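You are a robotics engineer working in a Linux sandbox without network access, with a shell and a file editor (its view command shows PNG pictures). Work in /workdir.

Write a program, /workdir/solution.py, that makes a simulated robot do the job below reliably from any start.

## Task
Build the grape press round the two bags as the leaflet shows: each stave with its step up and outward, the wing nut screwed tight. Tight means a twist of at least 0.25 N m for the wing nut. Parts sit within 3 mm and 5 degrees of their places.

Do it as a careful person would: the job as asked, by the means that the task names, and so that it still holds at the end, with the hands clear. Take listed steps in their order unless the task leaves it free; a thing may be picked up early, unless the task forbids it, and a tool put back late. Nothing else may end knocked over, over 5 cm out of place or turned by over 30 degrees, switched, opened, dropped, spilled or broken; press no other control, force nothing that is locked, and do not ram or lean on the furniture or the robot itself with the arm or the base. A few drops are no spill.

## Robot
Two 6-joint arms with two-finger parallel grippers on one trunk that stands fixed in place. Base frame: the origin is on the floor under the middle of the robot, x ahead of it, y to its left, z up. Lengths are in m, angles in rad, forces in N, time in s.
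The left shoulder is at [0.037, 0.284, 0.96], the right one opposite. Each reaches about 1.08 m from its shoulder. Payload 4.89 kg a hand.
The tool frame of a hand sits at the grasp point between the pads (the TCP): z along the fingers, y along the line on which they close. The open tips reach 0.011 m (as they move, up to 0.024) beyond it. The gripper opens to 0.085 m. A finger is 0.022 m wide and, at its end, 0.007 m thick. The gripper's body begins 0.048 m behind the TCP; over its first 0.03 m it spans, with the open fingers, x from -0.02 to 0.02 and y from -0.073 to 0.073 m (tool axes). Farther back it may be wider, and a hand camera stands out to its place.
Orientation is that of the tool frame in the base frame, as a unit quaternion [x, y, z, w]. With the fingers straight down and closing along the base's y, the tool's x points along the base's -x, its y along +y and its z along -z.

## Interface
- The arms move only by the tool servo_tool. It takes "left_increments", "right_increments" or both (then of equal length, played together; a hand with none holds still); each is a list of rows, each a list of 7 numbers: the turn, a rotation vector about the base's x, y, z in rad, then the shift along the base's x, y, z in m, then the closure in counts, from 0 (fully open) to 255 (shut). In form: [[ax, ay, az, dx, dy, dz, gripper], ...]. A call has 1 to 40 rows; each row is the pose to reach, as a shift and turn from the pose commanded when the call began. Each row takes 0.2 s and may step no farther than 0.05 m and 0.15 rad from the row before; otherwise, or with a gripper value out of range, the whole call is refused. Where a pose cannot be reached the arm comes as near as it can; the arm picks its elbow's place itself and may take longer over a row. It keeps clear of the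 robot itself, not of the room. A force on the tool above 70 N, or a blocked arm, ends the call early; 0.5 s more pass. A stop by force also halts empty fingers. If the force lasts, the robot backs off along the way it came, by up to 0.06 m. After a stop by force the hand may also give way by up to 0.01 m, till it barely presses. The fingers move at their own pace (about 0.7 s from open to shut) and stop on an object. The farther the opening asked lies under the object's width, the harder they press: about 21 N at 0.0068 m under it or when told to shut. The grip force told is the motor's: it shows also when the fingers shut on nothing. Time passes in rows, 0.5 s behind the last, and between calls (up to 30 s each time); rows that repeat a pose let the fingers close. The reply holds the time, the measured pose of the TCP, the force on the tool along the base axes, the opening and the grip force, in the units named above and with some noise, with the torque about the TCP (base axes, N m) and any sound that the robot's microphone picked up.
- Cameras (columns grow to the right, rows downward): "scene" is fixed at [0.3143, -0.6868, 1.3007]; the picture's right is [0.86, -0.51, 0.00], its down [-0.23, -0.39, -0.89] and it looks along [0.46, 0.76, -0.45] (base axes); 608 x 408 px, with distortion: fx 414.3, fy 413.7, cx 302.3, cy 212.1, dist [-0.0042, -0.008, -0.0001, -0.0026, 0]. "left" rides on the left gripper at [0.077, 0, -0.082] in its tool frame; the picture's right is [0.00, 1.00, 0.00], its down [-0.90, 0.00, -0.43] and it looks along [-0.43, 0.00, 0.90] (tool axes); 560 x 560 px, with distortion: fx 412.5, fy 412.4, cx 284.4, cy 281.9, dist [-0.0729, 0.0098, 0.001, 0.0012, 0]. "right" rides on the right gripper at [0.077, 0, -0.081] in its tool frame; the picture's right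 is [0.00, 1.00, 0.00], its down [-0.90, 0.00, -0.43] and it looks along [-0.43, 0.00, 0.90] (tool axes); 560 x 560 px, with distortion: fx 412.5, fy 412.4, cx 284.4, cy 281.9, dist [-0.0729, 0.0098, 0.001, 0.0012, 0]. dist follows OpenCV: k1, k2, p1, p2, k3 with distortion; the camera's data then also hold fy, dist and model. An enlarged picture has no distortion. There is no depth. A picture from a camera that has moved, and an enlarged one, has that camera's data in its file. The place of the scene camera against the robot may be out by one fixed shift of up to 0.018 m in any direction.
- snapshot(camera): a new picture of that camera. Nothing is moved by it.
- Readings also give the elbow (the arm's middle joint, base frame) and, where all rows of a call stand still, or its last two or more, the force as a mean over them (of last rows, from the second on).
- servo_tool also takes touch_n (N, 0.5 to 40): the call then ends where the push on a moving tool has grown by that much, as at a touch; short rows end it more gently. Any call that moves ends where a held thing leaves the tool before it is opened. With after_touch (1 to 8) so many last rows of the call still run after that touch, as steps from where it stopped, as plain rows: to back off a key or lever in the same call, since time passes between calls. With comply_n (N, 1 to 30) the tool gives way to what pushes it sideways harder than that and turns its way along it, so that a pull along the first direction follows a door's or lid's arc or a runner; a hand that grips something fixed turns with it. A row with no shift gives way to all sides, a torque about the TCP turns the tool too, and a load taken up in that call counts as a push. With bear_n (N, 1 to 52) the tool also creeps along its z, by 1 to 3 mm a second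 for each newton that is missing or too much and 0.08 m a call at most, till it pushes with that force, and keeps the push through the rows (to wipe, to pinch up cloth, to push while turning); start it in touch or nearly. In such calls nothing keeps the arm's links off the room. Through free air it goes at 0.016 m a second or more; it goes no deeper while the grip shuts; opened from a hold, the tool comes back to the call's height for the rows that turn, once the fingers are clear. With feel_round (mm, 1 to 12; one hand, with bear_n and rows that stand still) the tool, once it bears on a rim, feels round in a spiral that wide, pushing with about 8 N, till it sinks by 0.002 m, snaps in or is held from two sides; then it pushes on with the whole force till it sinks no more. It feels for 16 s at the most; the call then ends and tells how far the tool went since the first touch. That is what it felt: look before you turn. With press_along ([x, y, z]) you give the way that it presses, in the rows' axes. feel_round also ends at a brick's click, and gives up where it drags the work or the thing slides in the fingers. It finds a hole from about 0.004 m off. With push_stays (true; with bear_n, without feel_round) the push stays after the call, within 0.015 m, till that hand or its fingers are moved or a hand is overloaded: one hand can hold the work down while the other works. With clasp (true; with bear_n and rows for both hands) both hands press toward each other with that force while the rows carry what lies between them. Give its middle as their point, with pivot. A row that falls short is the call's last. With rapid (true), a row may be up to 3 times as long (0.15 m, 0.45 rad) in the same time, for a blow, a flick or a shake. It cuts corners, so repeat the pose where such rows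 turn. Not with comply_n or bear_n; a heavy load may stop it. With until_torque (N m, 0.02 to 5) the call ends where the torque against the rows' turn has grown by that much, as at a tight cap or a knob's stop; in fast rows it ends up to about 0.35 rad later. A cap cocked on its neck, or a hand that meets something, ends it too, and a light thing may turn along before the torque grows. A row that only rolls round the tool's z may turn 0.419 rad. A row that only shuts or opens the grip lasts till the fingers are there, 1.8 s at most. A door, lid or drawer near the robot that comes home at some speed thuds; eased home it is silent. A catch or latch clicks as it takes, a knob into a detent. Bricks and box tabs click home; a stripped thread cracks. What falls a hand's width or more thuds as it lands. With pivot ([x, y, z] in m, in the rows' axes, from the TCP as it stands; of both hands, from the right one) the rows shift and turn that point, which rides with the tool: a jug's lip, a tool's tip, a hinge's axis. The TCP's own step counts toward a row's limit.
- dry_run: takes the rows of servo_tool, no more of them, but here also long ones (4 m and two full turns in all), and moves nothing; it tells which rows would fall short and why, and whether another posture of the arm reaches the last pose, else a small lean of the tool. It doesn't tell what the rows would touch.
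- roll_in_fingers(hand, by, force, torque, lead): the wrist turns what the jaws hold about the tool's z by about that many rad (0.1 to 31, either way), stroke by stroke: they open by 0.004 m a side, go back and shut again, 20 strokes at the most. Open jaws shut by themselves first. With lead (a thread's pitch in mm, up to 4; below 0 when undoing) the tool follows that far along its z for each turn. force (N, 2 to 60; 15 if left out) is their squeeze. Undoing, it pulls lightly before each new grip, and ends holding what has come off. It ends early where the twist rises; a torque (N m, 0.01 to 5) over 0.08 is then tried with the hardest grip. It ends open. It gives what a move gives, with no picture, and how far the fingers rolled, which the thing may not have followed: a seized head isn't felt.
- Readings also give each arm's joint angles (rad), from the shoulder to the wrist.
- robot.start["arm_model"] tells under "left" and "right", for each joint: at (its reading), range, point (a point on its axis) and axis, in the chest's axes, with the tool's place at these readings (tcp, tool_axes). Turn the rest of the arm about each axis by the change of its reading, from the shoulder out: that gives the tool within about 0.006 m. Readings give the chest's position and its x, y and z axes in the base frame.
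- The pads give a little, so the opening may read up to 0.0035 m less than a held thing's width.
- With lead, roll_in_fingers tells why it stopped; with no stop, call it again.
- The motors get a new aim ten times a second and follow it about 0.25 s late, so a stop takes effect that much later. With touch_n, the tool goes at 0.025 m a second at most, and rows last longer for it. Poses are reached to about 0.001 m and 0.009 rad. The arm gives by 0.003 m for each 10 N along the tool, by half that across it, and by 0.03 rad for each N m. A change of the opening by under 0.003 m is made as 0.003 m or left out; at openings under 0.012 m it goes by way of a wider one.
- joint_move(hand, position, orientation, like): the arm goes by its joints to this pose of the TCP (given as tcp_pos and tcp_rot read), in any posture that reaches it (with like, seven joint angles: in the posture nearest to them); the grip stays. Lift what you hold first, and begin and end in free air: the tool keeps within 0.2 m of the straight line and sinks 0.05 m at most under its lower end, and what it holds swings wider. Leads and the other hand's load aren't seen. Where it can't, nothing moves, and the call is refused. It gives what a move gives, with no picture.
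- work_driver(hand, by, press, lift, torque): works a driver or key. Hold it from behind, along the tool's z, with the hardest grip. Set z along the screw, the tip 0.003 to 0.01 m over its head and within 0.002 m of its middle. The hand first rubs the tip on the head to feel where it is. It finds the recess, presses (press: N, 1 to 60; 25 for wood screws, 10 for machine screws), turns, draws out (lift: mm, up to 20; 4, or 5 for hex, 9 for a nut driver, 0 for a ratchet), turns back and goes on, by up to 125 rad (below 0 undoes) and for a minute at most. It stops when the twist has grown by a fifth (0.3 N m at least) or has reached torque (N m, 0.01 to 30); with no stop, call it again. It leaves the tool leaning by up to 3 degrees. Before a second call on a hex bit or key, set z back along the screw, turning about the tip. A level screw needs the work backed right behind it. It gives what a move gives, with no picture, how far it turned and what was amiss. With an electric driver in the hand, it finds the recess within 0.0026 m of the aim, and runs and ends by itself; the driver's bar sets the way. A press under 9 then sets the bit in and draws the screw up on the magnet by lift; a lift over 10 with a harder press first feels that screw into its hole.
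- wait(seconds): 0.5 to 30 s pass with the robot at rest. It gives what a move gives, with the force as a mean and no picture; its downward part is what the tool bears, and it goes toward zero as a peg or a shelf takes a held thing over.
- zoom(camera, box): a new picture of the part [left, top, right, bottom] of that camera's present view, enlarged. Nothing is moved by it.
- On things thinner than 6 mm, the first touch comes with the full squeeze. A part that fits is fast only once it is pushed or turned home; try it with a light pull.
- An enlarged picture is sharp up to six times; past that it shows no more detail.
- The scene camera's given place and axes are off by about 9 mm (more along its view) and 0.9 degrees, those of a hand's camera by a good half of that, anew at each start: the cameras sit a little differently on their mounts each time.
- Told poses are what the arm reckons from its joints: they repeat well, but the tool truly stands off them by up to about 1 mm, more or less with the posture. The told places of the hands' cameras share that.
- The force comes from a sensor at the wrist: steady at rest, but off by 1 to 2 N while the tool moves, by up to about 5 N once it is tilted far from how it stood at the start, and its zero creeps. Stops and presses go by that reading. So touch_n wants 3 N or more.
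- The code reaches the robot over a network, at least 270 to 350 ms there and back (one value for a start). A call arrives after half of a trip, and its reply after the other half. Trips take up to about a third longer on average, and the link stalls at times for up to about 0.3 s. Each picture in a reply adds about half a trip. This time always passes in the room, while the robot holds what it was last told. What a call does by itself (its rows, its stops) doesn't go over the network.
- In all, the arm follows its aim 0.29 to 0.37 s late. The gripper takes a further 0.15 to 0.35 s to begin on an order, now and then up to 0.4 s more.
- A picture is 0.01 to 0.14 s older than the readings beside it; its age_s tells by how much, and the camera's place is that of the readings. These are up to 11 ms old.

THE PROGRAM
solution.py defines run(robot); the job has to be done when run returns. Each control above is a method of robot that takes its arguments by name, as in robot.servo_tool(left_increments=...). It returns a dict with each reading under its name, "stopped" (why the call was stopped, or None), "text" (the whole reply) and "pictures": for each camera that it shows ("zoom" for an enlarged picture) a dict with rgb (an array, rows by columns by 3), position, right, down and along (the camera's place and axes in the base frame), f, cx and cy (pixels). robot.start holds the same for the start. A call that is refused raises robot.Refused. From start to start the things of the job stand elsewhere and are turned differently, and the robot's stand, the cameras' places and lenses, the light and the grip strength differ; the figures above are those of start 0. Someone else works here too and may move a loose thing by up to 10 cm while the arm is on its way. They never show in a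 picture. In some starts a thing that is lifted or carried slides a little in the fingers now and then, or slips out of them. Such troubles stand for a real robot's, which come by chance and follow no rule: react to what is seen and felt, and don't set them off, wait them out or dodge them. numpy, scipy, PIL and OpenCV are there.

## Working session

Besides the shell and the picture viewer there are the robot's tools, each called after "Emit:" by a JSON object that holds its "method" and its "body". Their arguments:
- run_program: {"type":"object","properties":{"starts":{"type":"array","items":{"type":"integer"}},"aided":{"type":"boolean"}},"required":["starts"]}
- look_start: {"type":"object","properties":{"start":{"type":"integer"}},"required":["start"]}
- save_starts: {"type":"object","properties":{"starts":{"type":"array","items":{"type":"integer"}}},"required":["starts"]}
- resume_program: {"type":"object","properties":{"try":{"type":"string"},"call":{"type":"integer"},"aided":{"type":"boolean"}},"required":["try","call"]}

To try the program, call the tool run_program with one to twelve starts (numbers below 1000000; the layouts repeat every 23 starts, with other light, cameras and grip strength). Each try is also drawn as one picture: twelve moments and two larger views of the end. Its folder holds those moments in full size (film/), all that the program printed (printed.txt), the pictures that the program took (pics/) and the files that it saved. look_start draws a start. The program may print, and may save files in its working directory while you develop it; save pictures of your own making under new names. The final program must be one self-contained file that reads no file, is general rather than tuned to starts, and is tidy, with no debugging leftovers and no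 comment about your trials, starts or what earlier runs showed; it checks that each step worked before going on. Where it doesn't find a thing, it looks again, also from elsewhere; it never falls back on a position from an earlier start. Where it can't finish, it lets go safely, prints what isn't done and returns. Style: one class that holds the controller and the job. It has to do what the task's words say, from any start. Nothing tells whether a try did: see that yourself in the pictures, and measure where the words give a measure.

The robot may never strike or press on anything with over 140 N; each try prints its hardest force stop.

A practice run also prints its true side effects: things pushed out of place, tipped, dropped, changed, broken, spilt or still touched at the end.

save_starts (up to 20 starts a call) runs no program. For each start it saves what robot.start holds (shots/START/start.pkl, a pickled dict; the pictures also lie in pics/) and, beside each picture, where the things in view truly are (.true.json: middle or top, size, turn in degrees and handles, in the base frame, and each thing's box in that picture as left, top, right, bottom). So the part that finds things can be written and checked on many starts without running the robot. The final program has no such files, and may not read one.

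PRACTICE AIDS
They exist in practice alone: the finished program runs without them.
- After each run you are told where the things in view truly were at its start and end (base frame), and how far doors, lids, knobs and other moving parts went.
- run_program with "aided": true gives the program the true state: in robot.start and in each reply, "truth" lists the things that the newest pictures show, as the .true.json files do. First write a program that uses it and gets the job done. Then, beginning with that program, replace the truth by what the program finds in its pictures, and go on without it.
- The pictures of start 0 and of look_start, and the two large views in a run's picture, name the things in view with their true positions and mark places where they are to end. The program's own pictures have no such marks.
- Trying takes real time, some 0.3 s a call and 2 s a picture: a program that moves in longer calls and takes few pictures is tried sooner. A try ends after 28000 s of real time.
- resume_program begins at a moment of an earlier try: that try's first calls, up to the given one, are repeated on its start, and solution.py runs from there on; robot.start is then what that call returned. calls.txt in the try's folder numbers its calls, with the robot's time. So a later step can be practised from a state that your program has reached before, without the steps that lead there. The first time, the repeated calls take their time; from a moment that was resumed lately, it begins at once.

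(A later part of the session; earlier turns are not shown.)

Emit:
{"method": "run_program", "body": {"starts": [96,97,98,99,100,101,102,103,108,109,110,111]}}

```text
start 96: the program ran to its end; ended at 1933 s after 844 calls; force stops 0; side effects: none; picture: runs/020_start96/film.png
truly, at the start (base frame, m): grape bag middle [0.893, -0.19, 0.774], turned 150.0 degrees; grape bag middle [0.827, -0.329, 0.774], turned 52.0 degrees; basket stave middle [0.835, 0.494, 0.8], turned 154.0 degrees; basket stave middle [0.819, 0.462, 0.8], turned 154.0 degrees; basket stave middle [0.803, 0.43, 0.8], turned 154.0 degrees; basket stave middle [0.787, 0.397, 0.8], turned 154.0 degrees; basket stave middle [0.771, 0.365, 0.8], turned 154.0 degrees; basket stave middle [0.755, 0.333, 0.8], turned 154.0 degrees; basket stave middle [0.709, -0.074, 0.8], turned 10.0 degrees; basket stave middle [0.715, -0.109, 0.8], turned 10.0 degrees; basket stave middle [0.721, -0.145, 0.8], turned 10.0 degrees; basket stave middle [0.727, -0.18, 0.8], turned 10.0 degrees; basket stave middle [0.733, -0.216, 0.8], turned 10.0 degrees; basket stave middle [0.739, -0.251, 0.8], turned 10.0 degrees; iron hoop middle [1.064, 0.399, 0.748], turned 158.0 degrees; half round board middle [0.884, -0.002, 0.754], turned -88.0 degrees
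truly, at the end (base frame, m): grape bag middle [0.82, 0.099, 0.808], turned -90.0 degrees; grape bag middle [0.76, 0.099, 0.808], turned 90.0 degrees; basket stave middle [0.737, 0.13, 0.828], turned -120.0 degrees; basket stave middle [0.76, 0.153, 0.828], turned -150.0 degrees; basket stave middle [0.79, 0.161, 0.828], turned -180.0 degrees; basket stave middle [0.821, 0.153, 0.828], turned 150.0 degrees; basket stave middle [0.843, 0.13, 0.828], turned 120.0 degrees; basket stave middle [0.851, 0.1, 0.828], turned 90.0 degrees; basket stave middle [0.79, 0.038, 0.828], turned 0.0 degrees; basket stave middle [0.913, 0.077, 0.75], turned 131.0 degrees; basket stave middle [0.843, 0.069, 0.828], turned 60.0 degrees; basket stave middle [0.82, 0.047, 0.828], turned 31.0 degrees; basket stave middle [0.728, 0.1, 0.828], turned -90.0 degrees; basket stave middle [0.737, 0.069, 0.828], turned -60.0 degrees; iron hoop middle [1.064, 0.399, 0.748], turned 158.0 degrees; half round board middle [0.877, -0.002, 0.754], turned -83.0 degrees
Not done: 1 x stave, 1 x hoop, 2 x board, 1 x block, 1 x nut, tightening the wing nut

start 97: the program ran to its end; ended at 941 s after 384 calls; force stops 0; side effects: none; picture: runs/020_start97/film.png
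truly, at the start (base frame, m): grape bag middle [0.976, -0.142, 0.774], turned -121.0 degrees; grape bag middle [0.968, 0.032, 0.774], turned -78.0 degrees; basket stave middle [0.727, 0.463, 0.8], turned 162.0 degrees; basket stave middle [0.716, 0.429, 0.8], turned 162.0 degrees; basket stave middle [0.705, 0.395, 0.8], turned 162.0 degrees; basket stave middle [0.694, 0.36, 0.8], turned 162.0 degrees; basket stave middle [0.683, 0.326, 0.8], turned 162.0 degrees; basket stave middle [0.672, 0.292, 0.8], turned 162.0 degrees; basket stave middle [0.784, 0.001, 0.8], turned -3.0 degrees; basket stave middle [0.782, -0.035, 0.8], turned -3.0 degrees; basket stave middle [0.781, -0.071, 0.8], turned -3.0 degrees; basket stave middle [0.779, -0.107, 0.8], turned -3.0 degrees; basket stave middle [0.777, -0.143, 0.8], turned -3.0 degrees; basket stave middle [0.776, -0.179, 0.8], turned -3.0 degrees; iron hoop middle [0.848, 0.427, 0.748], turned 89.0 degrees; half round board middle [0.666, 0.085, 0.754], turned 92.0 degrees
truly, at the end (base frame, m): grape bag middle [0.821, 0.149, 0.808], turned -90.0 degrees; grape bag middle [0.76, 0.15, 0.808], turned 89.0 degrees; basket stave middle [0.737, 0.18, 0.828], turned -120.0 degrees; basket stave middle [0.759, 0.202, 0.828], turned -150.0 degrees; basket stave middle [0.79, 0.211, 0.828], turned -180.0 degrees; basket stave middle [0.82, 0.203, 0.828], turned 150.0 degrees; basket stave middle [0.843, 0.18, 0.828], turned 120.0 degrees; basket stave middle [0.851, 0.15, 0.828], turned 90.0 degrees; basket stave middle [0.79, 0.089, 0.828], turned 0.0 degrees; basket stave middle [0.82, 0.098, 0.828], turned 30.0 degrees; basket stave middle [0.842, 0.12, 0.828], turned 60.0 degrees; basket stave middle [0.729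, 0.15, 0.828], turned -91.0 degrees; basket stave middle [0.737, 0.12, 0.828], turned -60.0 degrees; basket stave middle [0.759, 0.097, 0.828], turned -30.0 degrees; iron hoop middle [0.79, 0.149, 0.867], turned -91.0 degrees; half round board middle [0.821, 0.15, 0.856], turned -90.0 degrees
The press is built and the wing nut is tight.

start 98: the program ran to its end; ended at 3407 s after 1310 calls; force stops 0; side effects: none; picture: runs/020_start98/film.png
truly, at the start (base frame, m): grape bag middle [0.934, -0.123, 0.774], turned 114.0 degrees; grape bag middle [0.657, -0.098, 0.774], turned -92.0 degrees; basket stave middle [0.74, 0.302, 0.8], turned -171.0 degrees; basket stave middle [0.745, 0.266, 0.8], turned -171.0 degrees; basket stave middle [0.751, 0.231, 0.8], turned -171.0 degrees; basket stave middle [0.756, 0.195, 0.8], turned -171.0 degrees; basket stave middle [0.761, 0.16, 0.8], turned -171.0 degrees; basket stave middle [0.767, 0.124, 0.8], turned -171.0 degrees; basket stave middle [0.795, -0.265, 0.8], turned 20.0 degrees; basket stave middle [0.808, -0.299, 0.8], turned 20.0 degrees; basket stave middle [0.82, -0.333, 0.8], turned 20.0 degrees; basket stave middle [0.833, -0.366, 0.8], turned 20.0 degrees; basket stave middle [0.845, -0.4, 0.8], turned 20.0 degrees; basket stave middle [0.858, -0.434, 0.8], turned 20.0 degrees; iron hoop middle [0.94, 0.104, 0.748], turned 87.0 degrees; half round board middle [0.953, -0.275, 0.754], turned -138.0 degrees
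truly, at the end (base frame, m): grape bag middle [0.759, -0.05, 0.808], turned 90.0 degrees; grape bag middle [0.82, -0.05, 0.808], turned -90.0 degrees; basket stave middle [0.74, 0.302, 0.8], turned -171.0 degrees; basket stave middle [0.745, 0.266, 0.8], turned -171.0 degrees; basket stave middle [0.751, 0.231, 0.8], turned -171.0 degrees; basket stave middle [0.756, 0.195, 0.8], turned -171.0 degrees; basket stave middle [0.761, 0.16, 0.8], turned -171.0 degrees; basket stave middle [0.674, 0.041, 0.794], turned 134.0 degrees; basket stave middle [0.79, -0.111, 0.828], turned 0.0 degrees; basket stave middle [0.821, -0.103, 0.828], turned 30.0 degrees; basket stave middle [0.843, -0.081, 0.828], turned 60.0 degrees; basket stave middle [0.85, -0.05, 0.828], turned 90.0 degrees; basket stave middle [0.845, -0.4, 0.8], turned 20.0 degrees; basket stave middle [0.858, -0.434, 0.8], turned 20.0 degrees; iron hoop middle [0.94, 0.104, 0.748], turned 87.0 degrees; half round board middle [0.953, -0.275, 0.754], turned -138.0 degrees
Not done: 8 x stave, 1 x hoop, 2 x board, 1 x block, 1 x nut, tightening the wing nut

start 99: the program ran to its end; ended at 880 s after 345 calls; force stops 0; side effects: none; picture: runs/020_start99/film.png
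truly, at the start (base frame, m): grape bag middle [0.928, -0.387, 0.774], turned -52.0 degrees; grape bag middle [0.958, -0.195, 0.774], turned 45.0 degrees; basket stave middle [0.727, 0.452, 0.8], turned -163.0 degrees; basket stave middle [0.738, 0.418, 0.8], turned -163.0 degrees; basket stave middle [0.749, 0.383, 0.8], turned -163.0 degrees; basket stave middle [0.759, 0.349, 0.8], turned -163.0 degrees; basket stave middle [0.77, 0.315, 0.8], turned -163.0 degrees; basket stave middle [0.781, 0.28, 0.8], turned -163.0 degrees; basket stave middle [0.814, -0.175, 0.8], turned -11.0 degrees; basket stave middle [0.807, -0.21, 0.8], turned -11.0 degrees; basket stave middle [0.8, -0.245, 0.8], turned -11.0 degrees; basket stave middle [0.793, -0.281, 0.8], turned -11.0 degrees; basket stave middle [0.786, -0.316, 0.8], turned -11.0 degrees; basket stave middle [0.779, -0.351, 0.8], turned -11.0 degrees; iron hoop middle [1.026, 0.273, 0.748], turned 34.0 degrees; half round board middle [0.684, -0.053, 0.754], turned 115.0 degrees
truly, at the end (base frame, m): grape bag middle [0.821, 0.049, 0.808], turned -90.0 degrees; grape bag middle [0.76, 0.049, 0.808], turned 90.0 degrees; basket stave middle [0.737, 0.08, 0.828], turned -120.0 degrees; basket stave middle [0.759, 0.103, 0.828], turned -149.0 degrees; basket stave middle [0.79, 0.111, 0.828], turned -180.0 degrees; basket stave middle [0.821, 0.103, 0.828], turned 150.0 degrees; basket stave middle [0.843, 0.08, 0.828], turned 120.0 degrees; basket stave middle [0.851, 0.05, 0.828], turned 90.0 degrees; basket stave middle [0.79, -0.011, 0.828], turned 0.0 degrees; basket stave middle [0.821, -0.003, 0.828], turned 30.0 degrees; basket stave middle [0.843, 0.019, 0.828], turned 60.0 degrees; basket stave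 middle [0.729, 0.05, 0.828], turned -90.0 degrees; basket stave middle [0.738, 0.019, 0.828], turned -60.0 degrees; basket stave middle [0.759, -0.003, 0.828], turned -31.0 degrees; iron hoop middle [0.791, 0.05, 0.867], turned -90.0 degrees; half round board middle [0.822, 0.049, 0.856], turned -91.0 degrees
The press is built and the wing nut is tight.

start 100: the program ran to its end; ended at 965 s after 377 calls; force stops 0; side effects: none; picture: runs/020_start100/film.png
truly, at the start (base frame, m): grape bag middle [1.001, -0.062, 0.774], turned 88.0 degrees; grape bag middle [0.993, -0.38, 0.774], turned 49.0 degrees; basket stave middle [0.782, 0.365, 0.8], turned 180.0 degrees; basket stave middle [0.781, 0.329, 0.8], turned 180.0 degrees; basket stave middle [0.781, 0.293, 0.8], turned 180.0 degrees; basket stave middle [0.781, 0.257, 0.8], turned 180.0 degrees; basket stave middle [0.781, 0.221, 0.8], turned 180.0 degrees; basket stave middle [0.78, 0.185, 0.8], turned 180.0 degrees; basket stave middle [0.832, -0.093, 0.8], turned 5.0 degrees; basket stave middle [0.835, -0.129, 0.8], turned 5.0 degrees; basket stave middle [0.838, -0.165, 0.8], turned 5.0 degrees; basket stave middle [0.841, -0.201, 0.8], turned 5.0 degrees; basket stave middle [0.844, -0.237, 0.8], turned 5.0 degrees; basket stave middle [0.847, -0.273, 0.8], turned 5.0 degrees; iron hoop middle [0.945, 0.371, 0.748], turned 101.0 degrees; half round board middle [0.728, -0.147, 0.754], turned -136.0 degrees
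truly, at the end (base frame, m): grape bag middle [0.76, 0.049, 0.808], turned 90.0 degrees; grape bag middle [0.82, 0.049, 0.808], turned -90.0 degrees; basket stave middle [0.737, 0.08, 0.828], turned -120.0 degrees; basket stave middle [0.759, 0.103, 0.828], turned -150.0 degrees; basket stave middle [0.79, 0.11, 0.828], turned 180.0 degrees; basket stave middle [0.82, 0.103, 0.828], turned 150.0 degrees; basket stave middle [0.843, 0.081, 0.828], turned 120.0 degrees; basket stave middle [0.851, 0.05, 0.828], turned 90.0 degrees; basket stave middle [0.79, -0.011, 0.828], turned 0.0 degrees; basket stave middle [0.82, -0.003, 0.828], turned 30.0 degrees; basket stave middle [0.843, 0.019, 0.828], turned 59.0 degrees; basket stave middle [0.729, 0.05, 0.828], turned -90.0 degrees; basket stave middle [0.737, 0.019, 0.828], turned -60.0 degrees; basket stave middle [0.759, -0.003, 0.828], turned -30.0 degrees; iron hoop middle [0.79, 0.05, 0.867], turned 90.0 degrees; half round board middle [0.759, 0.05, 0.856], turned 89.0 degrees
The press is built and the wing nut is tight.

start 101: the program ran to its end; ended at 905 s after 359 calls; force stops 0; side effects: none; picture: runs/020_start101/film.png
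truly, at the start (base frame, m): grape bag middle [0.93, -0.147, 0.774], turned -142.0 degrees; grape bag middle [0.859, -0.3, 0.774], turned 123.0 degrees; basket stave middle [0.812, 0.359, 0.8], turned 179.0 degrees; basket stave middle [0.811, 0.323, 0.8], turned 179.0 degrees; basket stave middle [0.811, 0.287, 0.8], turned 179.0 degrees; basket stave middle [0.81, 0.251, 0.8], turned 179.0 degrees; basket stave middle [0.809, 0.215, 0.8], turned 179.0 degrees; basket stave middle [0.809, 0.179, 0.8], turned 179.0 degrees; basket stave middle [0.769, -0.101, 0.8], turned 2.0 degrees; basket stave middle [0.77, -0.137, 0.8], turned 2.0 degrees; basket stave middle [0.771, -0.173, 0.8], turned 2.0 degrees; basket stave middle [0.772, -0.209, 0.8], turned 2.0 degrees; basket stave middle [0.773, -0.245, 0.8], turned 2.0 degrees; basket stave middle [0.774, -0.281, 0.8], turned 2.0 degrees; iron hoop middle [0.948, 0.344, 0.748], turned -86.0 degrees; half round board middle [0.664, -0.009, 0.754], turned -70.0 degrees
truly, at the end (base frame, m): grape bag middle [0.82, 0.049, 0.808], turned -90.0 degrees; grape bag middle [0.759, 0.05, 0.808], turned 90.0 degrees; basket stave middle [0.76, 0.103, 0.828], turned -150.0 degrees; basket stave middle [0.79, 0.111, 0.828], turned -180.0 degrees; basket stave middle [0.82, 0.103, 0.828], turned 150.0 degrees; basket stave middle [0.842, 0.08, 0.828], turned 120.0 degrees; basket stave middle [0.851, 0.05, 0.828], turned 90.0 degrees; basket stave middle [0.821, -0.003, 0.828], turned 29.0 degrees; basket stave middle [0.79, -0.011, 0.828], turned -1.0 degrees; basket stave middle [0.843, 0.019, 0.828], turned 60.0 degrees; basket stave middle [0.737, 0.081, 0.828], turned -120.0 degrees; basket stave middle [0.729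, 0.05, 0.828], turned -89.0 degrees; basket stave middle [0.737, 0.02, 0.828], turned -60.0 degrees; basket stave middle [0.759, -0.003, 0.828], turned -30.0 degrees; iron hoop middle [0.791, 0.05, 0.867], turned -90.0 degrees; half round board middle [0.821, 0.049, 0.856], turned -90.0 degrees
The press is built and the wing nut is tight.

start 102: the program ran to its end; ended at 1051 s after 436 calls; force stops 0; side effects: none; picture: runs/020_start102/film.png
truly, at the start (base frame, m): grape bag middle [0.985, -0.163, 0.774], turned 175.0 degrees; grape bag middle [0.99, 0.034, 0.774], turned -98.0 degrees; basket stave middle [0.826, 0.408, 0.8], turned 169.0 degrees; basket stave middle [0.819, 0.373, 0.8], turned 169.0 degrees; basket stave middle [0.812, 0.337, 0.8], turned 169.0 degrees; basket stave middle [0.805, 0.302, 0.8], turned 169.0 degrees; basket stave middle [0.797, 0.267, 0.8], turned 169.0 degrees; basket stave middle [0.79, 0.231, 0.8], turned 169.0 degrees; basket stave middle [0.833, -0.062, 0.8], turned 5.0 degrees; basket stave middle [0.836, -0.097, 0.8], turned 5.0 degrees; basket stave middle [0.839, -0.133, 0.8], turned 5.0 degrees; basket stave middle [0.842, -0.169, 0.8], turned 5.0 degrees; basket stave middle [0.846, -0.205, 0.8], turned 5.0 degrees; basket stave middle [0.849, -0.241, 0.8], turned 5.0 degrees; iron hoop middle [0.95, 0.236, 0.748], turned -80.0 degrees; half round board middle [0.746, -0.171, 0.754], turned -78.0 degrees
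truly, at the end (base frame, m): grape bag middle [0.821, 0.099, 0.808], turned -90.0 degrees; grape bag middle [0.759, 0.1, 0.808], turned 90.0 degrees; basket stave middle [0.759, 0.153, 0.828], turned -150.0 degrees; basket stave middle [0.79, 0.161, 0.828], turned 180.0 degrees; basket stave middle [0.821, 0.153, 0.828], turned 150.0 degrees; basket stave middle [0.843, 0.13, 0.828], turned 120.0 degrees; basket stave middle [0.85, 0.1, 0.828], turned 90.0 degrees; basket stave middle [0.843, 0.069, 0.828], turned 59.0 degrees; basket stave middle [0.79, 0.039, 0.828], turned 0.0 degrees; basket stave middle [0.82, 0.047, 0.828], turned 30.0 degrees; basket stave middle [0.737, 0.13, 0.828], turned -120.0 degrees; basket stave middle [0.729, 0.1, 0.828], turned -90.0 degrees; basket stave middle [0.737, 0.07, 0.828], turned -61.0 degrees; basket stave middle [0.759, 0.047, 0.828], turned -31.0 degrees; iron hoop middle [0.791, 0.1, 0.867], turned 90.0 degrees; half round board middle [0.821, 0.1, 0.856], turned -90.0 degrees
The press is built and the wing nut is tight.

start 103: the program ran to its end; ended at 890 s after 362 calls; force stops 0; side effects: none; picture: runs/020_start103/film.png
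truly, at the start (base frame, m): grape bag middle [0.986, -0.067, 0.774], turned -67.0 degrees; grape bag middle [0.907, -0.305, 0.774], turned -76.0 degrees; basket stave middle [0.813, 0.402, 0.8], turned 177.0 degrees; basket stave middle [0.812, 0.366, 0.8], turned 177.0 degrees; basket stave middle [0.81, 0.33, 0.8], turned 177.0 degrees; basket stave middle [0.808, 0.294, 0.8], turned 177.0 degrees; basket stave middle [0.806, 0.258, 0.8], turned 177.0 degrees; basket stave middle [0.804, 0.222, 0.8], turned 177.0 degrees; basket stave middle [0.79, -0.089, 0.8], turned 0.0 degrees; basket stave middle [0.79, -0.125, 0.8], turned 0.0 degrees; basket stave middle [0.791, -0.161, 0.8], turned 0.0 degrees; basket stave middle [0.791, -0.197, 0.8], turned 0.0 degrees; basket stave middle [0.791, -0.233, 0.8], turned 0.0 degrees; basket stave middle [0.792, -0.269, 0.8], turned 0.0 degrees; iron hoop middle [1.032, 0.315, 0.748], turned -22.0 degrees; half round board middle [0.708, -0.17, 0.754], turned 84.0 degrees
truly, at the end (base frame, m): grape bag middle [0.759, 0.049, 0.808], turned 90.0 degrees; grape bag middle [0.82, 0.05, 0.808], turned -90.0 degrees; basket stave middle [0.737, 0.08, 0.828], turned -120.0 degrees; basket stave middle [0.759, 0.102, 0.828], turned -150.0 degrees; basket stave middle [0.79, 0.111, 0.828], turned 180.0 degrees; basket stave middle [0.82, 0.103, 0.828], turned 150.0 degrees; basket stave middle [0.843, 0.081, 0.828], turned 120.0 degrees; basket stave middle [0.851, 0.05, 0.828], turned 90.0 degrees; basket stave middle [0.79, -0.011, 0.828], turned 0.0 degrees; basket stave middle [0.821, -0.003, 0.828], turned 30.0 degrees; basket stave middle [0.843, 0.02, 0.828], turned 60.0 degrees; basket stave middle [0.729, 0.05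, 0.828], turned -90.0 degrees; basket stave middle [0.737, 0.019, 0.828], turned -60.0 degrees; basket stave middle [0.76, -0.003, 0.828], turned -30.0 degrees; iron hoop middle [0.79, 0.05, 0.867], turned -90.0 degrees; half round board middle [0.822, 0.049, 0.856], turned -90.0 degrees
The press is built and the wing nut is tight.

start 108: the program ran to its end; ended at 929 s after 387 calls; force stops 0; side effects: none; picture: runs/020_start108/film.png
truly, at the start (base frame, m): grape bag middle [0.948, -0.124, 0.774], turned 37.0 degrees; grape bag middle [0.797, -0.403, 0.774], turned -101.0 degrees; basket stave middle [0.726, 0.358, 0.8], turned -161.0 degrees; basket stave middle [0.738, 0.324, 0.8], turned -161.0 degrees; basket stave middle [0.75, 0.29, 0.8], turned -161.0 degrees; basket stave middle [0.761, 0.256, 0.8], turned -161.0 degrees; basket stave middle [0.773, 0.222, 0.8], turned -161.0 degrees; basket stave middle [0.784, 0.188, 0.8], turned -161.0 degrees; basket stave middle [0.849, -0.09, 0.8], turned -1.0 degrees; basket stave middle [0.848, -0.126, 0.8], turned -1.0 degrees; basket stave middle [0.847, -0.162, 0.8], turned -1.0 degrees; basket stave middle [0.846, -0.198, 0.8], turned -1.0 degrees; basket stave middle [0.845, -0.234, 0.8], turned -1.0 degrees; basket stave middle [0.845, -0.27, 0.8], turned -1.0 degrees; iron hoop middle [0.933, 0.234, 0.748], turned -3.0 degrees; half round board middle [0.713, -0.329, 0.754], turned 87.0 degrees
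truly, at the end (base frame, m): grape bag middle [0.759, 0.0, 0.808], turned 90.0 degrees; grape bag middle [0.82, 0.0, 0.808], turned -90.0 degrees; basket stave middle [0.729, 0.0, 0.828], turned -90.0 degrees; basket stave middle [0.737, 0.031, 0.828], turned -120.0 degrees; basket stave middle [0.76, 0.053, 0.828], turned -150.0 degrees; basket stave middle [0.79, 0.061, 0.828], turned -180.0 degrees; basket stave middle [0.821, 0.053, 0.828], turned 150.0 degrees; basket stave middle [0.843, 0.03, 0.828], turned 120.0 degrees; basket stave middle [0.79, -0.061, 0.828], turned 1.0 degrees; basket stave middle [0.82, -0.052, 0.828], turned 30.0 degrees; basket stave middle [0.843, -0.03, 0.828], turned 60.0 degrees; basket stave middle [0.851, 0.0, 0.828], turned 89.0 degrees; basket stave middle [0.737, -0.031, 0.828], turned -60.0 degrees; basket stave middle [0.76, -0.053, 0.828], turned -29.0 degrees; iron hoop middle [0.789, 0.001, 0.867], turned -89.0 degrees; half round board middle [0.759, 0.0, 0.856], turned 90.0 degrees
The press is built and the wing nut is tight.

start 109: the program ran to its end; ended at 876 s after 345 calls; force stops 0; side effects: none; picture: runs/020_start109/film.png
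truly, at the start (base frame, m): grape bag middle [0.904, -0.096, 0.774], turned 165.0 degrees; grape bag middle [0.757, -0.438, 0.774], turned 163.0 degrees; basket stave middle [0.736, 0.442, 0.8], turned 174.0 degrees; basket stave middle [0.733, 0.406, 0.8], turned 174.0 degrees; basket stave middle [0.729, 0.37, 0.8], turned 174.0 degrees; basket stave middle [0.726, 0.334, 0.8], turned 174.0 degrees; basket stave middle [0.722, 0.298, 0.8], turned 174.0 degrees; basket stave middle [0.719, 0.262, 0.8], turned 174.0 degrees; basket stave middle [0.794, -0.12, 0.8], turned 3.0 degrees; basket stave middle [0.796, -0.156, 0.8], turned 3.0 degrees; basket stave middle [0.798, -0.192, 0.8], turned 3.0 degrees; basket stave middle [0.799, -0.228, 0.8], turned 3.0 degrees; basket stave middle [0.801, -0.264, 0.8], turned 3.0 degrees; basket stave middle [0.803, -0.3, 0.8], turned 3.0 degrees; iron hoop middle [0.92, 0.448, 0.748], turned 120.0 degrees; half round board middle [0.705, -0.159, 0.754], turned 85.0 degrees
truly, at the end (base frame, m): grape bag middle [0.82, 0.049, 0.808], turned -90.0 degrees; grape bag middle [0.759, 0.05, 0.808], turned 89.0 degrees; basket stave middle [0.737, 0.08, 0.828], turned -120.0 degrees; basket stave middle [0.76, 0.102, 0.828], turned -150.0 degrees; basket stave middle [0.79, 0.111, 0.828], turned 180.0 degrees; basket stave middle [0.82, 0.103, 0.828], turned 150.0 degrees; basket stave middle [0.843, 0.08, 0.828], turned 120.0 degrees; basket stave middle [0.851, 0.05, 0.828], turned 90.0 degrees; basket stave middle [0.79, -0.011, 0.828], turned 0.0 degrees; basket stave middle [0.82, -0.003, 0.828], turned 30.0 degrees; basket stave middle [0.843, 0.019, 0.828], turned 60.0 degrees; basket stave middle [0.729, 0.05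, 0.828], turned -90.0 degrees; basket stave middle [0.737, 0.02, 0.828], turned -60.0 degrees; basket stave middle [0.759, -0.003, 0.828], turned -30.0 degrees; iron hoop middle [0.789, 0.05, 0.867], turned 89.0 degrees; half round board middle [0.759, 0.05, 0.856], turned 90.0 degrees
The press is built and the wing nut is tight.

start 110: the program ran to its end; ended at 1041 s after 415 calls; force stops 0; side effects: none; picture: runs/020_start110/film.png
truly, at the start (base frame, m): grape bag middle [0.959, 0.098, 0.774], turned 147.0 degrees; grape bag middle [0.82, -0.377, 0.774], turned -179.0 degrees; basket stave middle [0.729, 0.431, 0.8], turned -163.0 degrees; basket stave middle [0.739, 0.397, 0.8], turned -163.0 degrees; basket stave middle [0.749, 0.363, 0.8], turned -163.0 degrees; basket stave middle [0.76, 0.328, 0.8], turned -163.0 degrees; basket stave middle [0.77, 0.294, 0.8], turned -163.0 degrees; basket stave middle [0.781, 0.259, 0.8], turned -163.0 degrees; basket stave middle [0.822, -0.126, 0.8], turned 17.0 degrees; basket stave middle [0.832, -0.161, 0.8], turned 17.0 degrees; basket stave middle [0.843, -0.196, 0.8], turned 17.0 degrees; basket stave middle [0.853, -0.23, 0.8], turned 17.0 degrees; basket stave middle [0.863, -0.265, 0.8], turned 17.0 degrees; basket stave middle [0.873, -0.299, 0.8], turned 17.0 degrees; iron hoop middle [0.95, 0.363, 0.748], turned -18.0 degrees; half round board middle [0.962, -0.026, 0.754], turned 75.0 degrees
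truly, at the end (base frame, m): grape bag middle [0.76, 0.051, 0.808], turned 90.0 degrees; grape bag middle [0.821, 0.05, 0.808], turned -90.0 degrees; basket stave middle [0.736, 0.095, 0.842], turned -121.0 degrees; basket stave middle [0.76, 0.102, 0.828], turned -150.0 degrees; basket stave middle [0.79, 0.111, 0.828], turned 180.0 degrees; basket stave middle [0.82, 0.103, 0.828], turned 150.0 degrees; basket stave middle [0.856, 0.074, 0.842], turned 118.0 degrees; basket stave middle [0.851, 0.05, 0.828], turned 90.0 degrees; basket stave middle [0.79, -0.011, 0.828], turned 0.0 degrees; basket stave middle [0.82, -0.003, 0.828], turned 30.0 degrees; basket stave middle [0.843, 0.019, 0.828], turned 60.0 degrees; basket stave middle [0.729, 0.05, 0.828], turned -90.0 degrees; basket stave middle [0.737, 0.02, 0.828], turned -60.0 degrees; basket stave middle [0.759, -0.002, 0.828], turned -30.0 degrees; iron hoop middle [0.791, 0.051, 0.867], turned -90.0 degrees; half round board middle [0.757, 0.05, 0.856], turned 90.0 degrees
The press is built and the wing nut is tight.

start 111: the program ran to its end; ended at 1472 s after 663 calls; force stops 0; side effects: none; picture: runs/020_start111/film.png
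truly, at the start (base frame, m): grape bag middle [1.013, -0.277, 0.774], turned 95.0 degrees; grape bag middle [0.903, -0.06, 0.774], turned 140.0 degrees; basket stave middle [0.774, 0.377, 0.8], turned -179.0 degrees; basket stave middle [0.775, 0.341, 0.8], turned -179.0 degrees; basket stave middle [0.776, 0.305, 0.8], turned -179.0 degrees; basket stave middle [0.776, 0.269, 0.8], turned -179.0 degrees; basket stave middle [0.777, 0.233, 0.8], turned -179.0 degrees; basket stave middle [0.778, 0.197, 0.8], turned -179.0 degrees; basket stave middle [0.861, -0.17, 0.8], turned -31.0 degrees; basket stave middle [0.843, -0.201, 0.8], turned -31.0 degrees; basket stave middle [0.825, -0.232, 0.8], turned -31.0 degrees; basket stave middle [0.806, -0.263, 0.8], turned -31.0 degrees; basket stave middle [0.788, -0.294, 0.8], turned -31.0 degrees; basket stave middle [0.77, -0.325, 0.8], turned -31.0 degrees; iron hoop middle [1.015, 0.415, 0.748], turned 0.0 degrees; half round board middle [0.667, -0.059, 0.754], turned 80.0 degrees
truly, at the end (base frame, m): grape bag middle [0.76, 0.049, 0.808], turned 90.0 degrees; grape bag middle [0.821, 0.05, 0.808], turned -90.0 degrees; basket stave middle [0.737, 0.08, 0.828], turned -120.0 degrees; basket stave middle [0.759, 0.103, 0.828], turned -150.0 degrees; basket stave middle [0.79, 0.111, 0.828], turned 180.0 degrees; basket stave middle [0.821, 0.103, 0.828], turned 150.0 degrees; basket stave middle [0.843, 0.08, 0.828], turned 120.0 degrees; basket stave middle [0.851, 0.05, 0.828], turned 90.0 degrees; basket stave middle [0.79, -0.011, 0.828], turned 0.0 degrees; basket stave middle [0.821, -0.003, 0.828], turned 30.0 degrees; basket stave middle [0.843, 0.019, 0.828], turned 60.0 degrees; basket stave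 middle [0.729, 0.05, 0.828], turned -90.0 degrees; basket stave middle [0.737, 0.02, 0.828], turned -60.0 degrees; basket stave middle [0.76, -0.003, 0.828], turned -30.0 degrees; iron hoop middle [0.79, 0.051, 0.867], turned -90.0 degrees; half round board middle [0.821, 0.05, 0.856], turned -90.0 degrees
Not done: 1 x board, 1 x block, 1 x nut, tightening the wing nut
```

```bash
cd /workdir; python3 dev/ev.py 020 | tr -d '\n' | sed -e 's/== /\n== /g' -e 's/ \+/ /g' -e 's/T[a-z][a-z]#[0-9]* OK //g' | cut -c1-2200; echo; grep -h "^TIGHT" runs/020_start*/log.txt
```

```text
== 96 Tst#73 unseated unseated v106 st(953 86 5)up(100 -0 0) Tst#125 Tst#136 unseated unseated v168 st(921 62 14)up(-98 0 -21) Tst#187 unseated unseated ? v230 st(983 113 5)up(100 0 0) Tst#238 x v252 st(983 113 5)up(100 0 0) Tst#260 x v274 st(983 113 5)up(100 -0 0) Tst#282 Tst#294 drag#414(-21 21) v430 bo(876 -3 14)up(0 -0 -100) v441 st(915 65 14)up(-98 -0 -21) drag#449(-21 21) v464 st(912 67 14)up(-98 -0 -21) drag#472(-21 21) v487 st(912 67 14)up(-98 -0 -21) drag#495(-8 29) v510 st(913 67 14)up(-98 0 -21) drag#518(-8 29) v533 st(912 69 14)up(-98 -0 -21) drag#541(8 29) v556 st(912 68 14)up(-98 -0 -21) drag#564(-15 26) v579 st(914 68 14)up(-98 0 -21) drag#587(-8 29) v602 st(915 68 14)up(-98 0 -21) drag#610(0 30) v625 st(914 72 5)up(100 0 -0) drag#633(0 30) v648 st(915 72 14)up(-98 0 -21) drag#656(0 30) v672 st(913 76 14)up(-98 0 -21) drag#680- v690 st(914 76 14)up(-98 0 -21) drag#698- v708 st(913 76 14)up(-98 0 -21) drag#716- v726 st(913 76 14)up(-98 0 -21) drag#734- v744 st(914 76 14)up(-98 0 -21) drag#752- v762 st(913 76 14)up(-98 -0 -21) drag#770- v780 st(913 76 14)up(-98 0 -21) drag#788- v798 st(913 76 14)up(-98 0 -21) drag#806- v816 st(913 76 14)up(-98 0 -21) drag#824- v834 st(913 76 14)up(-98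 0 -21)
== 97 Tba#22 x Tst#70 DROP#75 x v86 st(783 -36 59)up(0 0 100) Tbl#266 DROP#273 Tnu#294
== 98 Tba#35 x Tst#107 Tst#168 Tst#228 Tst#288 Tst#348 Tst#408 Tst#468 Tst#528 Tst#588 Tst#648 Tst#708 Tst#768 Tst#828 Tst#888 Tst#948 Tst#1008 Tst#1068 Tst#1128 Tst#1188 Tst#1248
== 99 Tbo#219 x Tnu#256
== 100 Tba#22 Tba#46 Tbo#243 Tnu#281
== 101 Tho#195 DROP#201 x v212 ho(947 343 8)up(-0 -0 100) Tnu#268
== 102 Tba#22 DROP#28 x v39 ba(983 -165 33)up(-0 -0 100) Tba#59 Tho#240 DROP#246 x v257 ho(952 237 8)up(0 -0 100) Tbo#289 DROP#296 Tnu#330
== 103 Tnu#252
== 108 Tst#60 x Tbl#275 x Tnu#298
== 109 Tbo#212 x Tnu#263
== 110 Tst#104 unseated unseated v136 st(853 74 101)up(-13 35 93) Tst#144 Tbo#280 Tbl#304 x Tnu#329
== 111 Tba#36 Tba#47 x Tho#215 DROP#222 Tbo#256 DROP#262 v273 bo(844 -432 14)up(-0 -0 -100) Tbo#281 x v293 bo(844 -433 14)up(-0 -0 -100) Tbo#301 x v313 bo(844 -432 14)up(-0 -0 -100) Tbo#321 x v333 bo(844 -432 14)up(-0 -0 -100) Tbo#341 x v353 bo(844 -432 14)up(-0 -0 -100) Tbo#361 x v373 bo(844 -433 14)up(-0 -0 -100) Tbo#381 x v393 bo(844 -433 14)up(-0 -0 -100) Tbo#401 x v413 bo(844 -432 14)up(-0 -0 -100) Tbo#421 x v433 bo(844 -432 14)up(-0 -0 -100) Tbo#441 x v453 bo(844 -433 14)up(-0 -0 -100) Tbo#461 x v473 bo(844 -432 14)up(-0 -0 -100) Tbo#481 x v493 bo(844 -432 14)up(-0 -0 -100) Tbo#501 x v513 bo(844 -432 14)up(-0 -0 -100) Tbo#521 x v533 bo(844 -432 14)up(-0 -0 -100) Tbo#541 x v553 bo(844 -432 14)up(-0 -0 -100) Tbo#561 x v573 bo(844 -432 14)up(-0 -0 -100) Tbo#581 x v593 bo(844 -432 14)up(-0 -0 -100) Tbo#601 x v613 bo(844 -432 14)up(-0 -0 -100) Tbo#621 x v633 bo(844 -432 14)up(-0 -0 -100) Tbo#641 x v653 bo(844 -432 14)up(-0 -0 -100)

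TIGHT True [0.05, 0.05, 0.26, 0.28, 0.35, 0.49]
TIGHT True [0.09, 0.09, 0.29, 0.3, 0.35, 0.46]
TIGHT True [0.15, 0.16, 0.16, 0.14, 0.24, 0.46]
TIGHT True [0.18, 0.19, 0.26, 0.3, 0.27, 0.38]
TIGHT True [0.2, 0.09, 0.09, 0.14, 0.33, 0.38]
TIGHT True [0.14, 0.25, 0.27, 0.19, 0.23, 0.41]
TIGHT True [-0.02, 0.05, 0.05, 0.26, 0.37, 0.39]
TIGHT True [0.08, 0.08, 0.19, 0.1, 0.2, 0.39]
TIGHT True [0.1, 0.09, 0.09, 0.26, 0.24, 0.4]
```

View /workdir/runs/020_start110/film.png

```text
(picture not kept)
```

```bash
cd /workdir; cat dev/f.sh; cd runs/020_start110; awk '/^TAKE #104/,/^TAKE #1[7-9]/' log.txt | cut -c1-210 | head -90
```

```text
f () 
{ 
    sed -e 's/stopped in row \([0-9]*\).*as was asked.*/TOUCH r\1/' -e "s/{'touch_n': \([0-9]*\)}/t\1/" -e "s/{'rapid': True}/R/" "$@" | cut -c1-190
}
TAKE #104 stave [770. 295.] left cost 1.6 bite [-2.  0. 94.] lean 4 slant -0 to d[52.8 30.5 34. ] r[ 0.  0. 30.]
  #105 253.6s l {'rapid': True} z170.1 miss [ 0.6 -0.3  0.9] [-0.3  0.1 -0.3] F [ 0.9  0.1 -0.3] T [ 1. 13.  2.] w26.0 
  #107 257.5s l {'touch_n': 6} z116.8 miss [0.3 0.4 0.1] [-0.3  0.   0. ] F [ 0.8 -0.4 -1.3] T [8. 9. 4.] w26.0 
  #108 259.2s l  z116.9  F [ 0.6 -0.3 -1.2] T [4. 7. 3.] w6.0 
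  #109 262.0s l  z171.9 miss [-0.7 -0.5  0. ] [-0.  0. -0.] F [-0.3 -0.3 -1.1] T [ 5. -5.  1.] w6.0 
  took True moved d[ 0.1 -0.   0. ] r[-0.  -0.   0.2] support 0.69
  #110 264.9s l {'rapid': True} z305.2 miss [-0.1  0.2 -0.7] [-0.  -0.3  0.1] F [ 0.4 -0.1 -1. ] T [1. 6. 1.] w6.0 
  held v111 d[ 1.2  1.1 28.7] r[-0.3 -6.4  0.4] origin [-9.3  1.6 28.8] support 0.84
  #112 273.4s l {'touch_n': 6} z198.0 miss [ 0.3  0.5 -0. ] [ 0.3 -0.1 -0.3] F [ 0.4  0.2 -0.2] T [0. 4. 3.] w6.0 
  press v113 d[ 0.1 -0.2 -0. ] r[ 0.  0. -0.]
  #114 276.8s l {'touch_n': 8} z171.5 miss [ 0.5  0.6 -0. ] [-0.2  0.1  0.2] F [ 0.1  0.  -1. ] T [2. 1. 4.] w6.0 
  #115 279.6s l  z216.6 miss [-0.1 -0.1  0.1] [-0. -0.  0.] F [ 0.3 -0.3 -1.2] T [6. 5. 1.] w12.9 
  seated 0.29 d[ 0.5 -0.6  0.1] r[ 0.2 -1.1 -3.8] False
NOTE not seated v116
  #117 283.0s l {'rapid': True} z215.4 miss [0.4 0.3 0.4] [ 0.1  0.1 -0.2] F [ 0.5  0.  -1. ] T [3. 6. 2.] w85.1 
  #119 286.5s l {'rapid': True} z215.4 miss [ 1.3 -0.5  0.4] [ 0.3 -0.   0. ] F [ 0.6  0.2 -1.2] T [-1.  8.  4.] w85.1 
  #121 289.5s l {'rapid': True} z214.9 miss [-0.   0.7 -0.1] [-0.3 -0.1 -0. ] F [ 0.4  0.2 -0.8] T [0. 5. 3.] w85.1 
  #123 292.6s l {'rapid': True} z214.9 miss [ 0.1  0.8 -0.1] [-0.  -0.3 -0. ] F [ 0.9 -0.1 -0.8] T [ 3. 12.  2.] w85.1 
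  #125 296.1s l {'rapid': True} z218.1 miss [-0.6 -1.3 -0.2] [-0.2  0.4 -0.2] F [ 0.2  0.2 -1.5] T [-2.  0.  2.] w85.1 
  seated 0.25 d[ 0.3  1.1 -0.4] r[ 1.2 -1.   2.5] False
NOTE not seated v118
  #127 301.5s l {'rapid': True} z360.3 miss [0.4 0.7 0.3] [0.2 0.2 0. ] F [ 0.3 -0.3 -1.1] T [6. 5. 2.] w85.1 
  #128 304.3s l {'rapid': True} z389.8 miss [-0.4 -0.5 -0.2] [ 0.  -0.2  0. ] F [ 0.1  0.  -0.6] T [1. 2. 1.] w85.1 
  #128 304.3s r {'rapid': True} z390.1 miss [0.  0.  0.1] [ 0.1 -0.2 -0.1] F [-0.3  0.   1.1] T [ 3. -5. -2.] w85.1 
  #131 307.9s l {'rapid': True} z390.0 miss [-0.7 -0.8  0. ] [ 0.1 -0.2  0. ] F [ 0.   0.6 -1. ] T [-6.  0.  1.] w85.1 
  #131 307.9s r {'rapid': True} z389.8 miss [ 0.2  0.3 -0.2] [0.  0.3 0.3] F [-0.1  0.   0.7] T [ 3. -4. -2.] w85.1 
FOUND #133 {'rack': 2, 'board': 2, 'block': 1, 'bag': 2, 'hoop': 1, 'nut': 1, 'stave': 11} kept 22121111
  #134 312.0s r {'rapid': True} z360.4 miss [-0.3 -0.1  0.4] [ 0.1 -0.2 -0.1] F [-0.3  0.5  0.7] T [-5. -5. -3.] w85.1 
  #135 315.3s l {'rapid': True} z214.5 miss [ 0.5  0.4 -0.5] [ 0.2  0.  -0.1] F [ 0.7 -0.1 -0.9] T [2. 9. 3.] w85.1 
  #137 318.8s l {'rapid': True} z215.6 miss [ 0.3 -0.1  0.6] [-0.1 -0.1  0.1] F [ 0.1  0.1 -0.8] T [0. 1. 2.] w85.1 
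  #139 321.8s l {'rapid': True} z214.4 miss [ 0.2  0.  -0.6] [-0.   0.2 -0.1] F [ 0.6  0.6 -0.2] T [-8.  9.  2.] w85.1 
  #141 324.9s l {'rapid': True} z215.5 miss [-0.1  0.6  0.5] [0.2 0.1 0. ] F [ 0.5  0.  -0.8] T [1. 8. 3.] w85.1 
  #143 328.4s l {'rapid': True} z217.2 miss [ 0.  -0.4 -0.7] [ 0.4 -0.1  0.1] F [ 0.2 -0.3 -0.6] T [4. 3. 2.] w85.1 
NOTE stray stave [136, 138, 140, 142, 144] 0.90 [853.  74. 101.] [-13.  35.  93.]
TAKE #144 stave [840.  87.] right cost 14.0 bite [-0. -0. 96.] lean 25 slant 20 to d[-117.6   78.6    0. ] r[ 0.   0.  45.1]
  #145 336.7s l {'rapid': True} z359.7 miss [-0.8 -1.4 -0.3] [ 0.3  0.1 -0.3] F [ 0.5 -0.2 -1. ] T [4. 7. 0.] w85.1 
  #146 340.8s r {'rapid': True} z216.2 miss [-0.3  0.7 -0.4] [0.1 0.2 0.1] F [-0.5  0.1  1.4] T [-6. -4. -5.] w45.3 
  #148 345.3s r {'touch_n': 6} z155.6 miss [ 0.4  0.2 -0.8] [-0.2 -0.2 -0.3] F [-0.1  0.8  1.3] T [-15.   2.  -3.] w45.3 
  #149 347.1s r  z155.9  F [0.1 0.6 1.3] T [-17.   2.  -3.] w24.8 
  #150 349.5s r  z211.0 miss [-0.1  0.   0.1] [ 0. -0. -0.] F [-0.4  0.6  0. ] T [-6. -3. -6.] w24.8 
  took True moved d[ 0.1  0.7 -0.2] r[ 0.1 -0.2 -0.7] support 0.21
  #151 352.0s r {'rapid': True} z306.9 miss [-0.1 -0.3 -0. ] [-0.   0.2 -0.1] F [0.  0.4 1.4] T [-9.  8. -6.] w24.8 
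  held v152 d[-0.4  0.1  0.4] r[-0.3  0.2  0.1] origin [-0.1  0.7  0.3] support 1.00
  #154 362.3s r {'touch_n': 6} z122.1 miss [ 0.3 -0.5 -0.1] [ 0.2 -0.1  0. ] F [0.2 0.7 1.7] T [-12.  12.  -5.] w24.8 
  #155 364.4s r {'touch_n': 8} z111.5 miss [-0.6  0.4  1.3] [-0.2  0.2 -0. ] F [-0.2  0.   3.6] T [-2.  5. -3.] w24.8 
  #156 367.0s r  z155.1 miss [-0.1 -0.1 -1.4] [-0.  0. -0.] F [-0.1  0.6  1. ] T [-9.  3. -8.] w29.7 
TAKE #156 stave [672. 129.] left cost 1.6 bite [-2.  0. 94.] lean 4 slant 0 to d[52.8 30.5 34. ] r[ 0.  0. 30.]
  #157 371.5s r {'rapid': True} z359.8 miss [-0.8 -0.5 -0.2] [-0.2 -0.1  0.1] F [-0.1  0.5 -0.1] T [-5. -2. -2.] w29.7 
  #158 375.1s l {'rapid': True} z149.6 miss [-0.2  0.4 -0.1] [0.1 0.2 0. ] F [ 0.6 -0.1 -1. ] T [3. 6. 2.] w26.5 
  #160 378.6s l {'touch_n': 6} z110.4 miss [ 0.5  0.4 -0.3] [ 0.1  0.2 -0. ] F [ 0.3  0.8 -1. ] T [-11.   4.   2.] w26.5 
  #161 380.3s l  z110.5  F [ 0.2  0.2 -0.8] T [-2.  2.  3.] w6.0 
  #162 384.4s l  z166.4 miss [-0.2 -0.1  0.9] [-0.   0.   0.1] F [-0.2 -0.3 -1.2] T [ 3. -3.  2.] w6.0 
  took True moved d[-0.2  0.2 -0. ] r[-0.   0.   0.6] support 0.68
  #163 386.9s l {'rapid': True} z304.1 miss [-0.1 -1.  -1.4] [0.3 0.5 0.2] F [-0.5  0.3 -0.8] T [-4. -5.  2.] w6.0 
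  held v164 d[ 3.3  1.1 25.5] r[-0.1 -7.1  0.4] origin [-8.4  1.3 25.7] support 0.80
  #165 395.4s l {'touch_n': 6} z195.1 miss [0.1 0.5 0.7] [-0.4 -0.2 -0.2] F [ 0.1  0.  -0.9] T [1. 1. 3.] w6.0 
  press v166 d[ 0.1  0.  -0. ] r[0. 0. 0.]
  #167 398.9s l {'touch_n': 8} z167.8 miss [ 0.8 -0.1 -0.1] [-0.1  0.  -0.3] F [-0.2  0.1 -0.5] T [-2. -2.  3.] w6.0 
  #168 401.6s l  z212.2 miss [-0.5  0.2 -0.6] [0.1 0.1 0. ] F [-0.2  0.1 -1.7] T [ 0. -2.  0.] w12.9 
  seated 0.51 d[-0.8 -1.1  0.2] r[ 0.  -0.4 -1.1] True
TAKE #169 stave [760. 329.] left cost 1.6 bite [-2.  0. 94.] lean 4 slant -0 to d[30.5 52.8 34. ] r[ 0.  0. 60.]
  #170 405.6s l {'rapid': True} z169.5 miss [1.  0.3 0.3] [-0.   0.2 -0. ] F [-0.2 -0.4 -1.7] T [ 8. -3.  2.] w26.0 
  #172 409.6s l {'touch_n': 6} z117.0 miss [-0.1 -0.5  0.3] [-0.   0.2  0. ] F [-0.9  0.3 -0.6] T [ -3. -12.   3.] w26.0 
  #173 411.2s l  z117.1  F [-0.7  0.1 -0.5] T [ -2. -10.   2.] w6.0 
  #174 414.0s l  z171.8 miss [ 0.3  0.4 -0.3] [-0.  0.  0.] F [-0.2  0.1 -2.1] T [-1. -4.  2.] w6.0 
  took True moved d[0.8 0.1 0. ] r[-0.   0.  -0.1] support 0.65
  #175 417.1s l {'rapid': True} z306.2 miss [-0.6 -0.4  0.1] [ 0.2 -0.1  0.1] F [ 0.1  0.4 -1.6] T [-5.  3.  1.] w6.0 
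  held v176 d[ 0.6  0.9 -0. ] r[ 0.  -0.4  0.1] origin [-0.1  0.9  0. ] support 0.71
  #177 424.4s l {'touch_n': 6} z169.9 miss [ 0.  -0.2  0.3] [-0.3 -0.2 -0. ] F [-0.4 -0.2 -1. ] T [ 3. -4.  3.] w6.0 
  press v178 d[ 0.  -0.1  0. ] r[-0.  0.  0.]
  #179 427.9s l {'touch_n': 8} z145.2 miss [0.3 0.9 2.1] [-0.1  0.2 -0.2] F [-0.7 -0.3  3. ] T [4. 2. 3.] w6.0 
  #180 431.0s l  z187.8 miss [-0.2 -0.3 -2.4] [-0.   0.   0.1] F [ 0.  -0.1 -1.8] T [2. 1. 0.] w12.9 
  seated 0.94 d[0.1 0.5 0.2] r[-0.2 -0.2  0.5] True
TAKE #181 stave [750. 363.] left cost 1.7 bite [-2. -0. 94.] lean 4 slant 0 to d[ 0. 61. 34.] r[ 0.  0. 90.]
```

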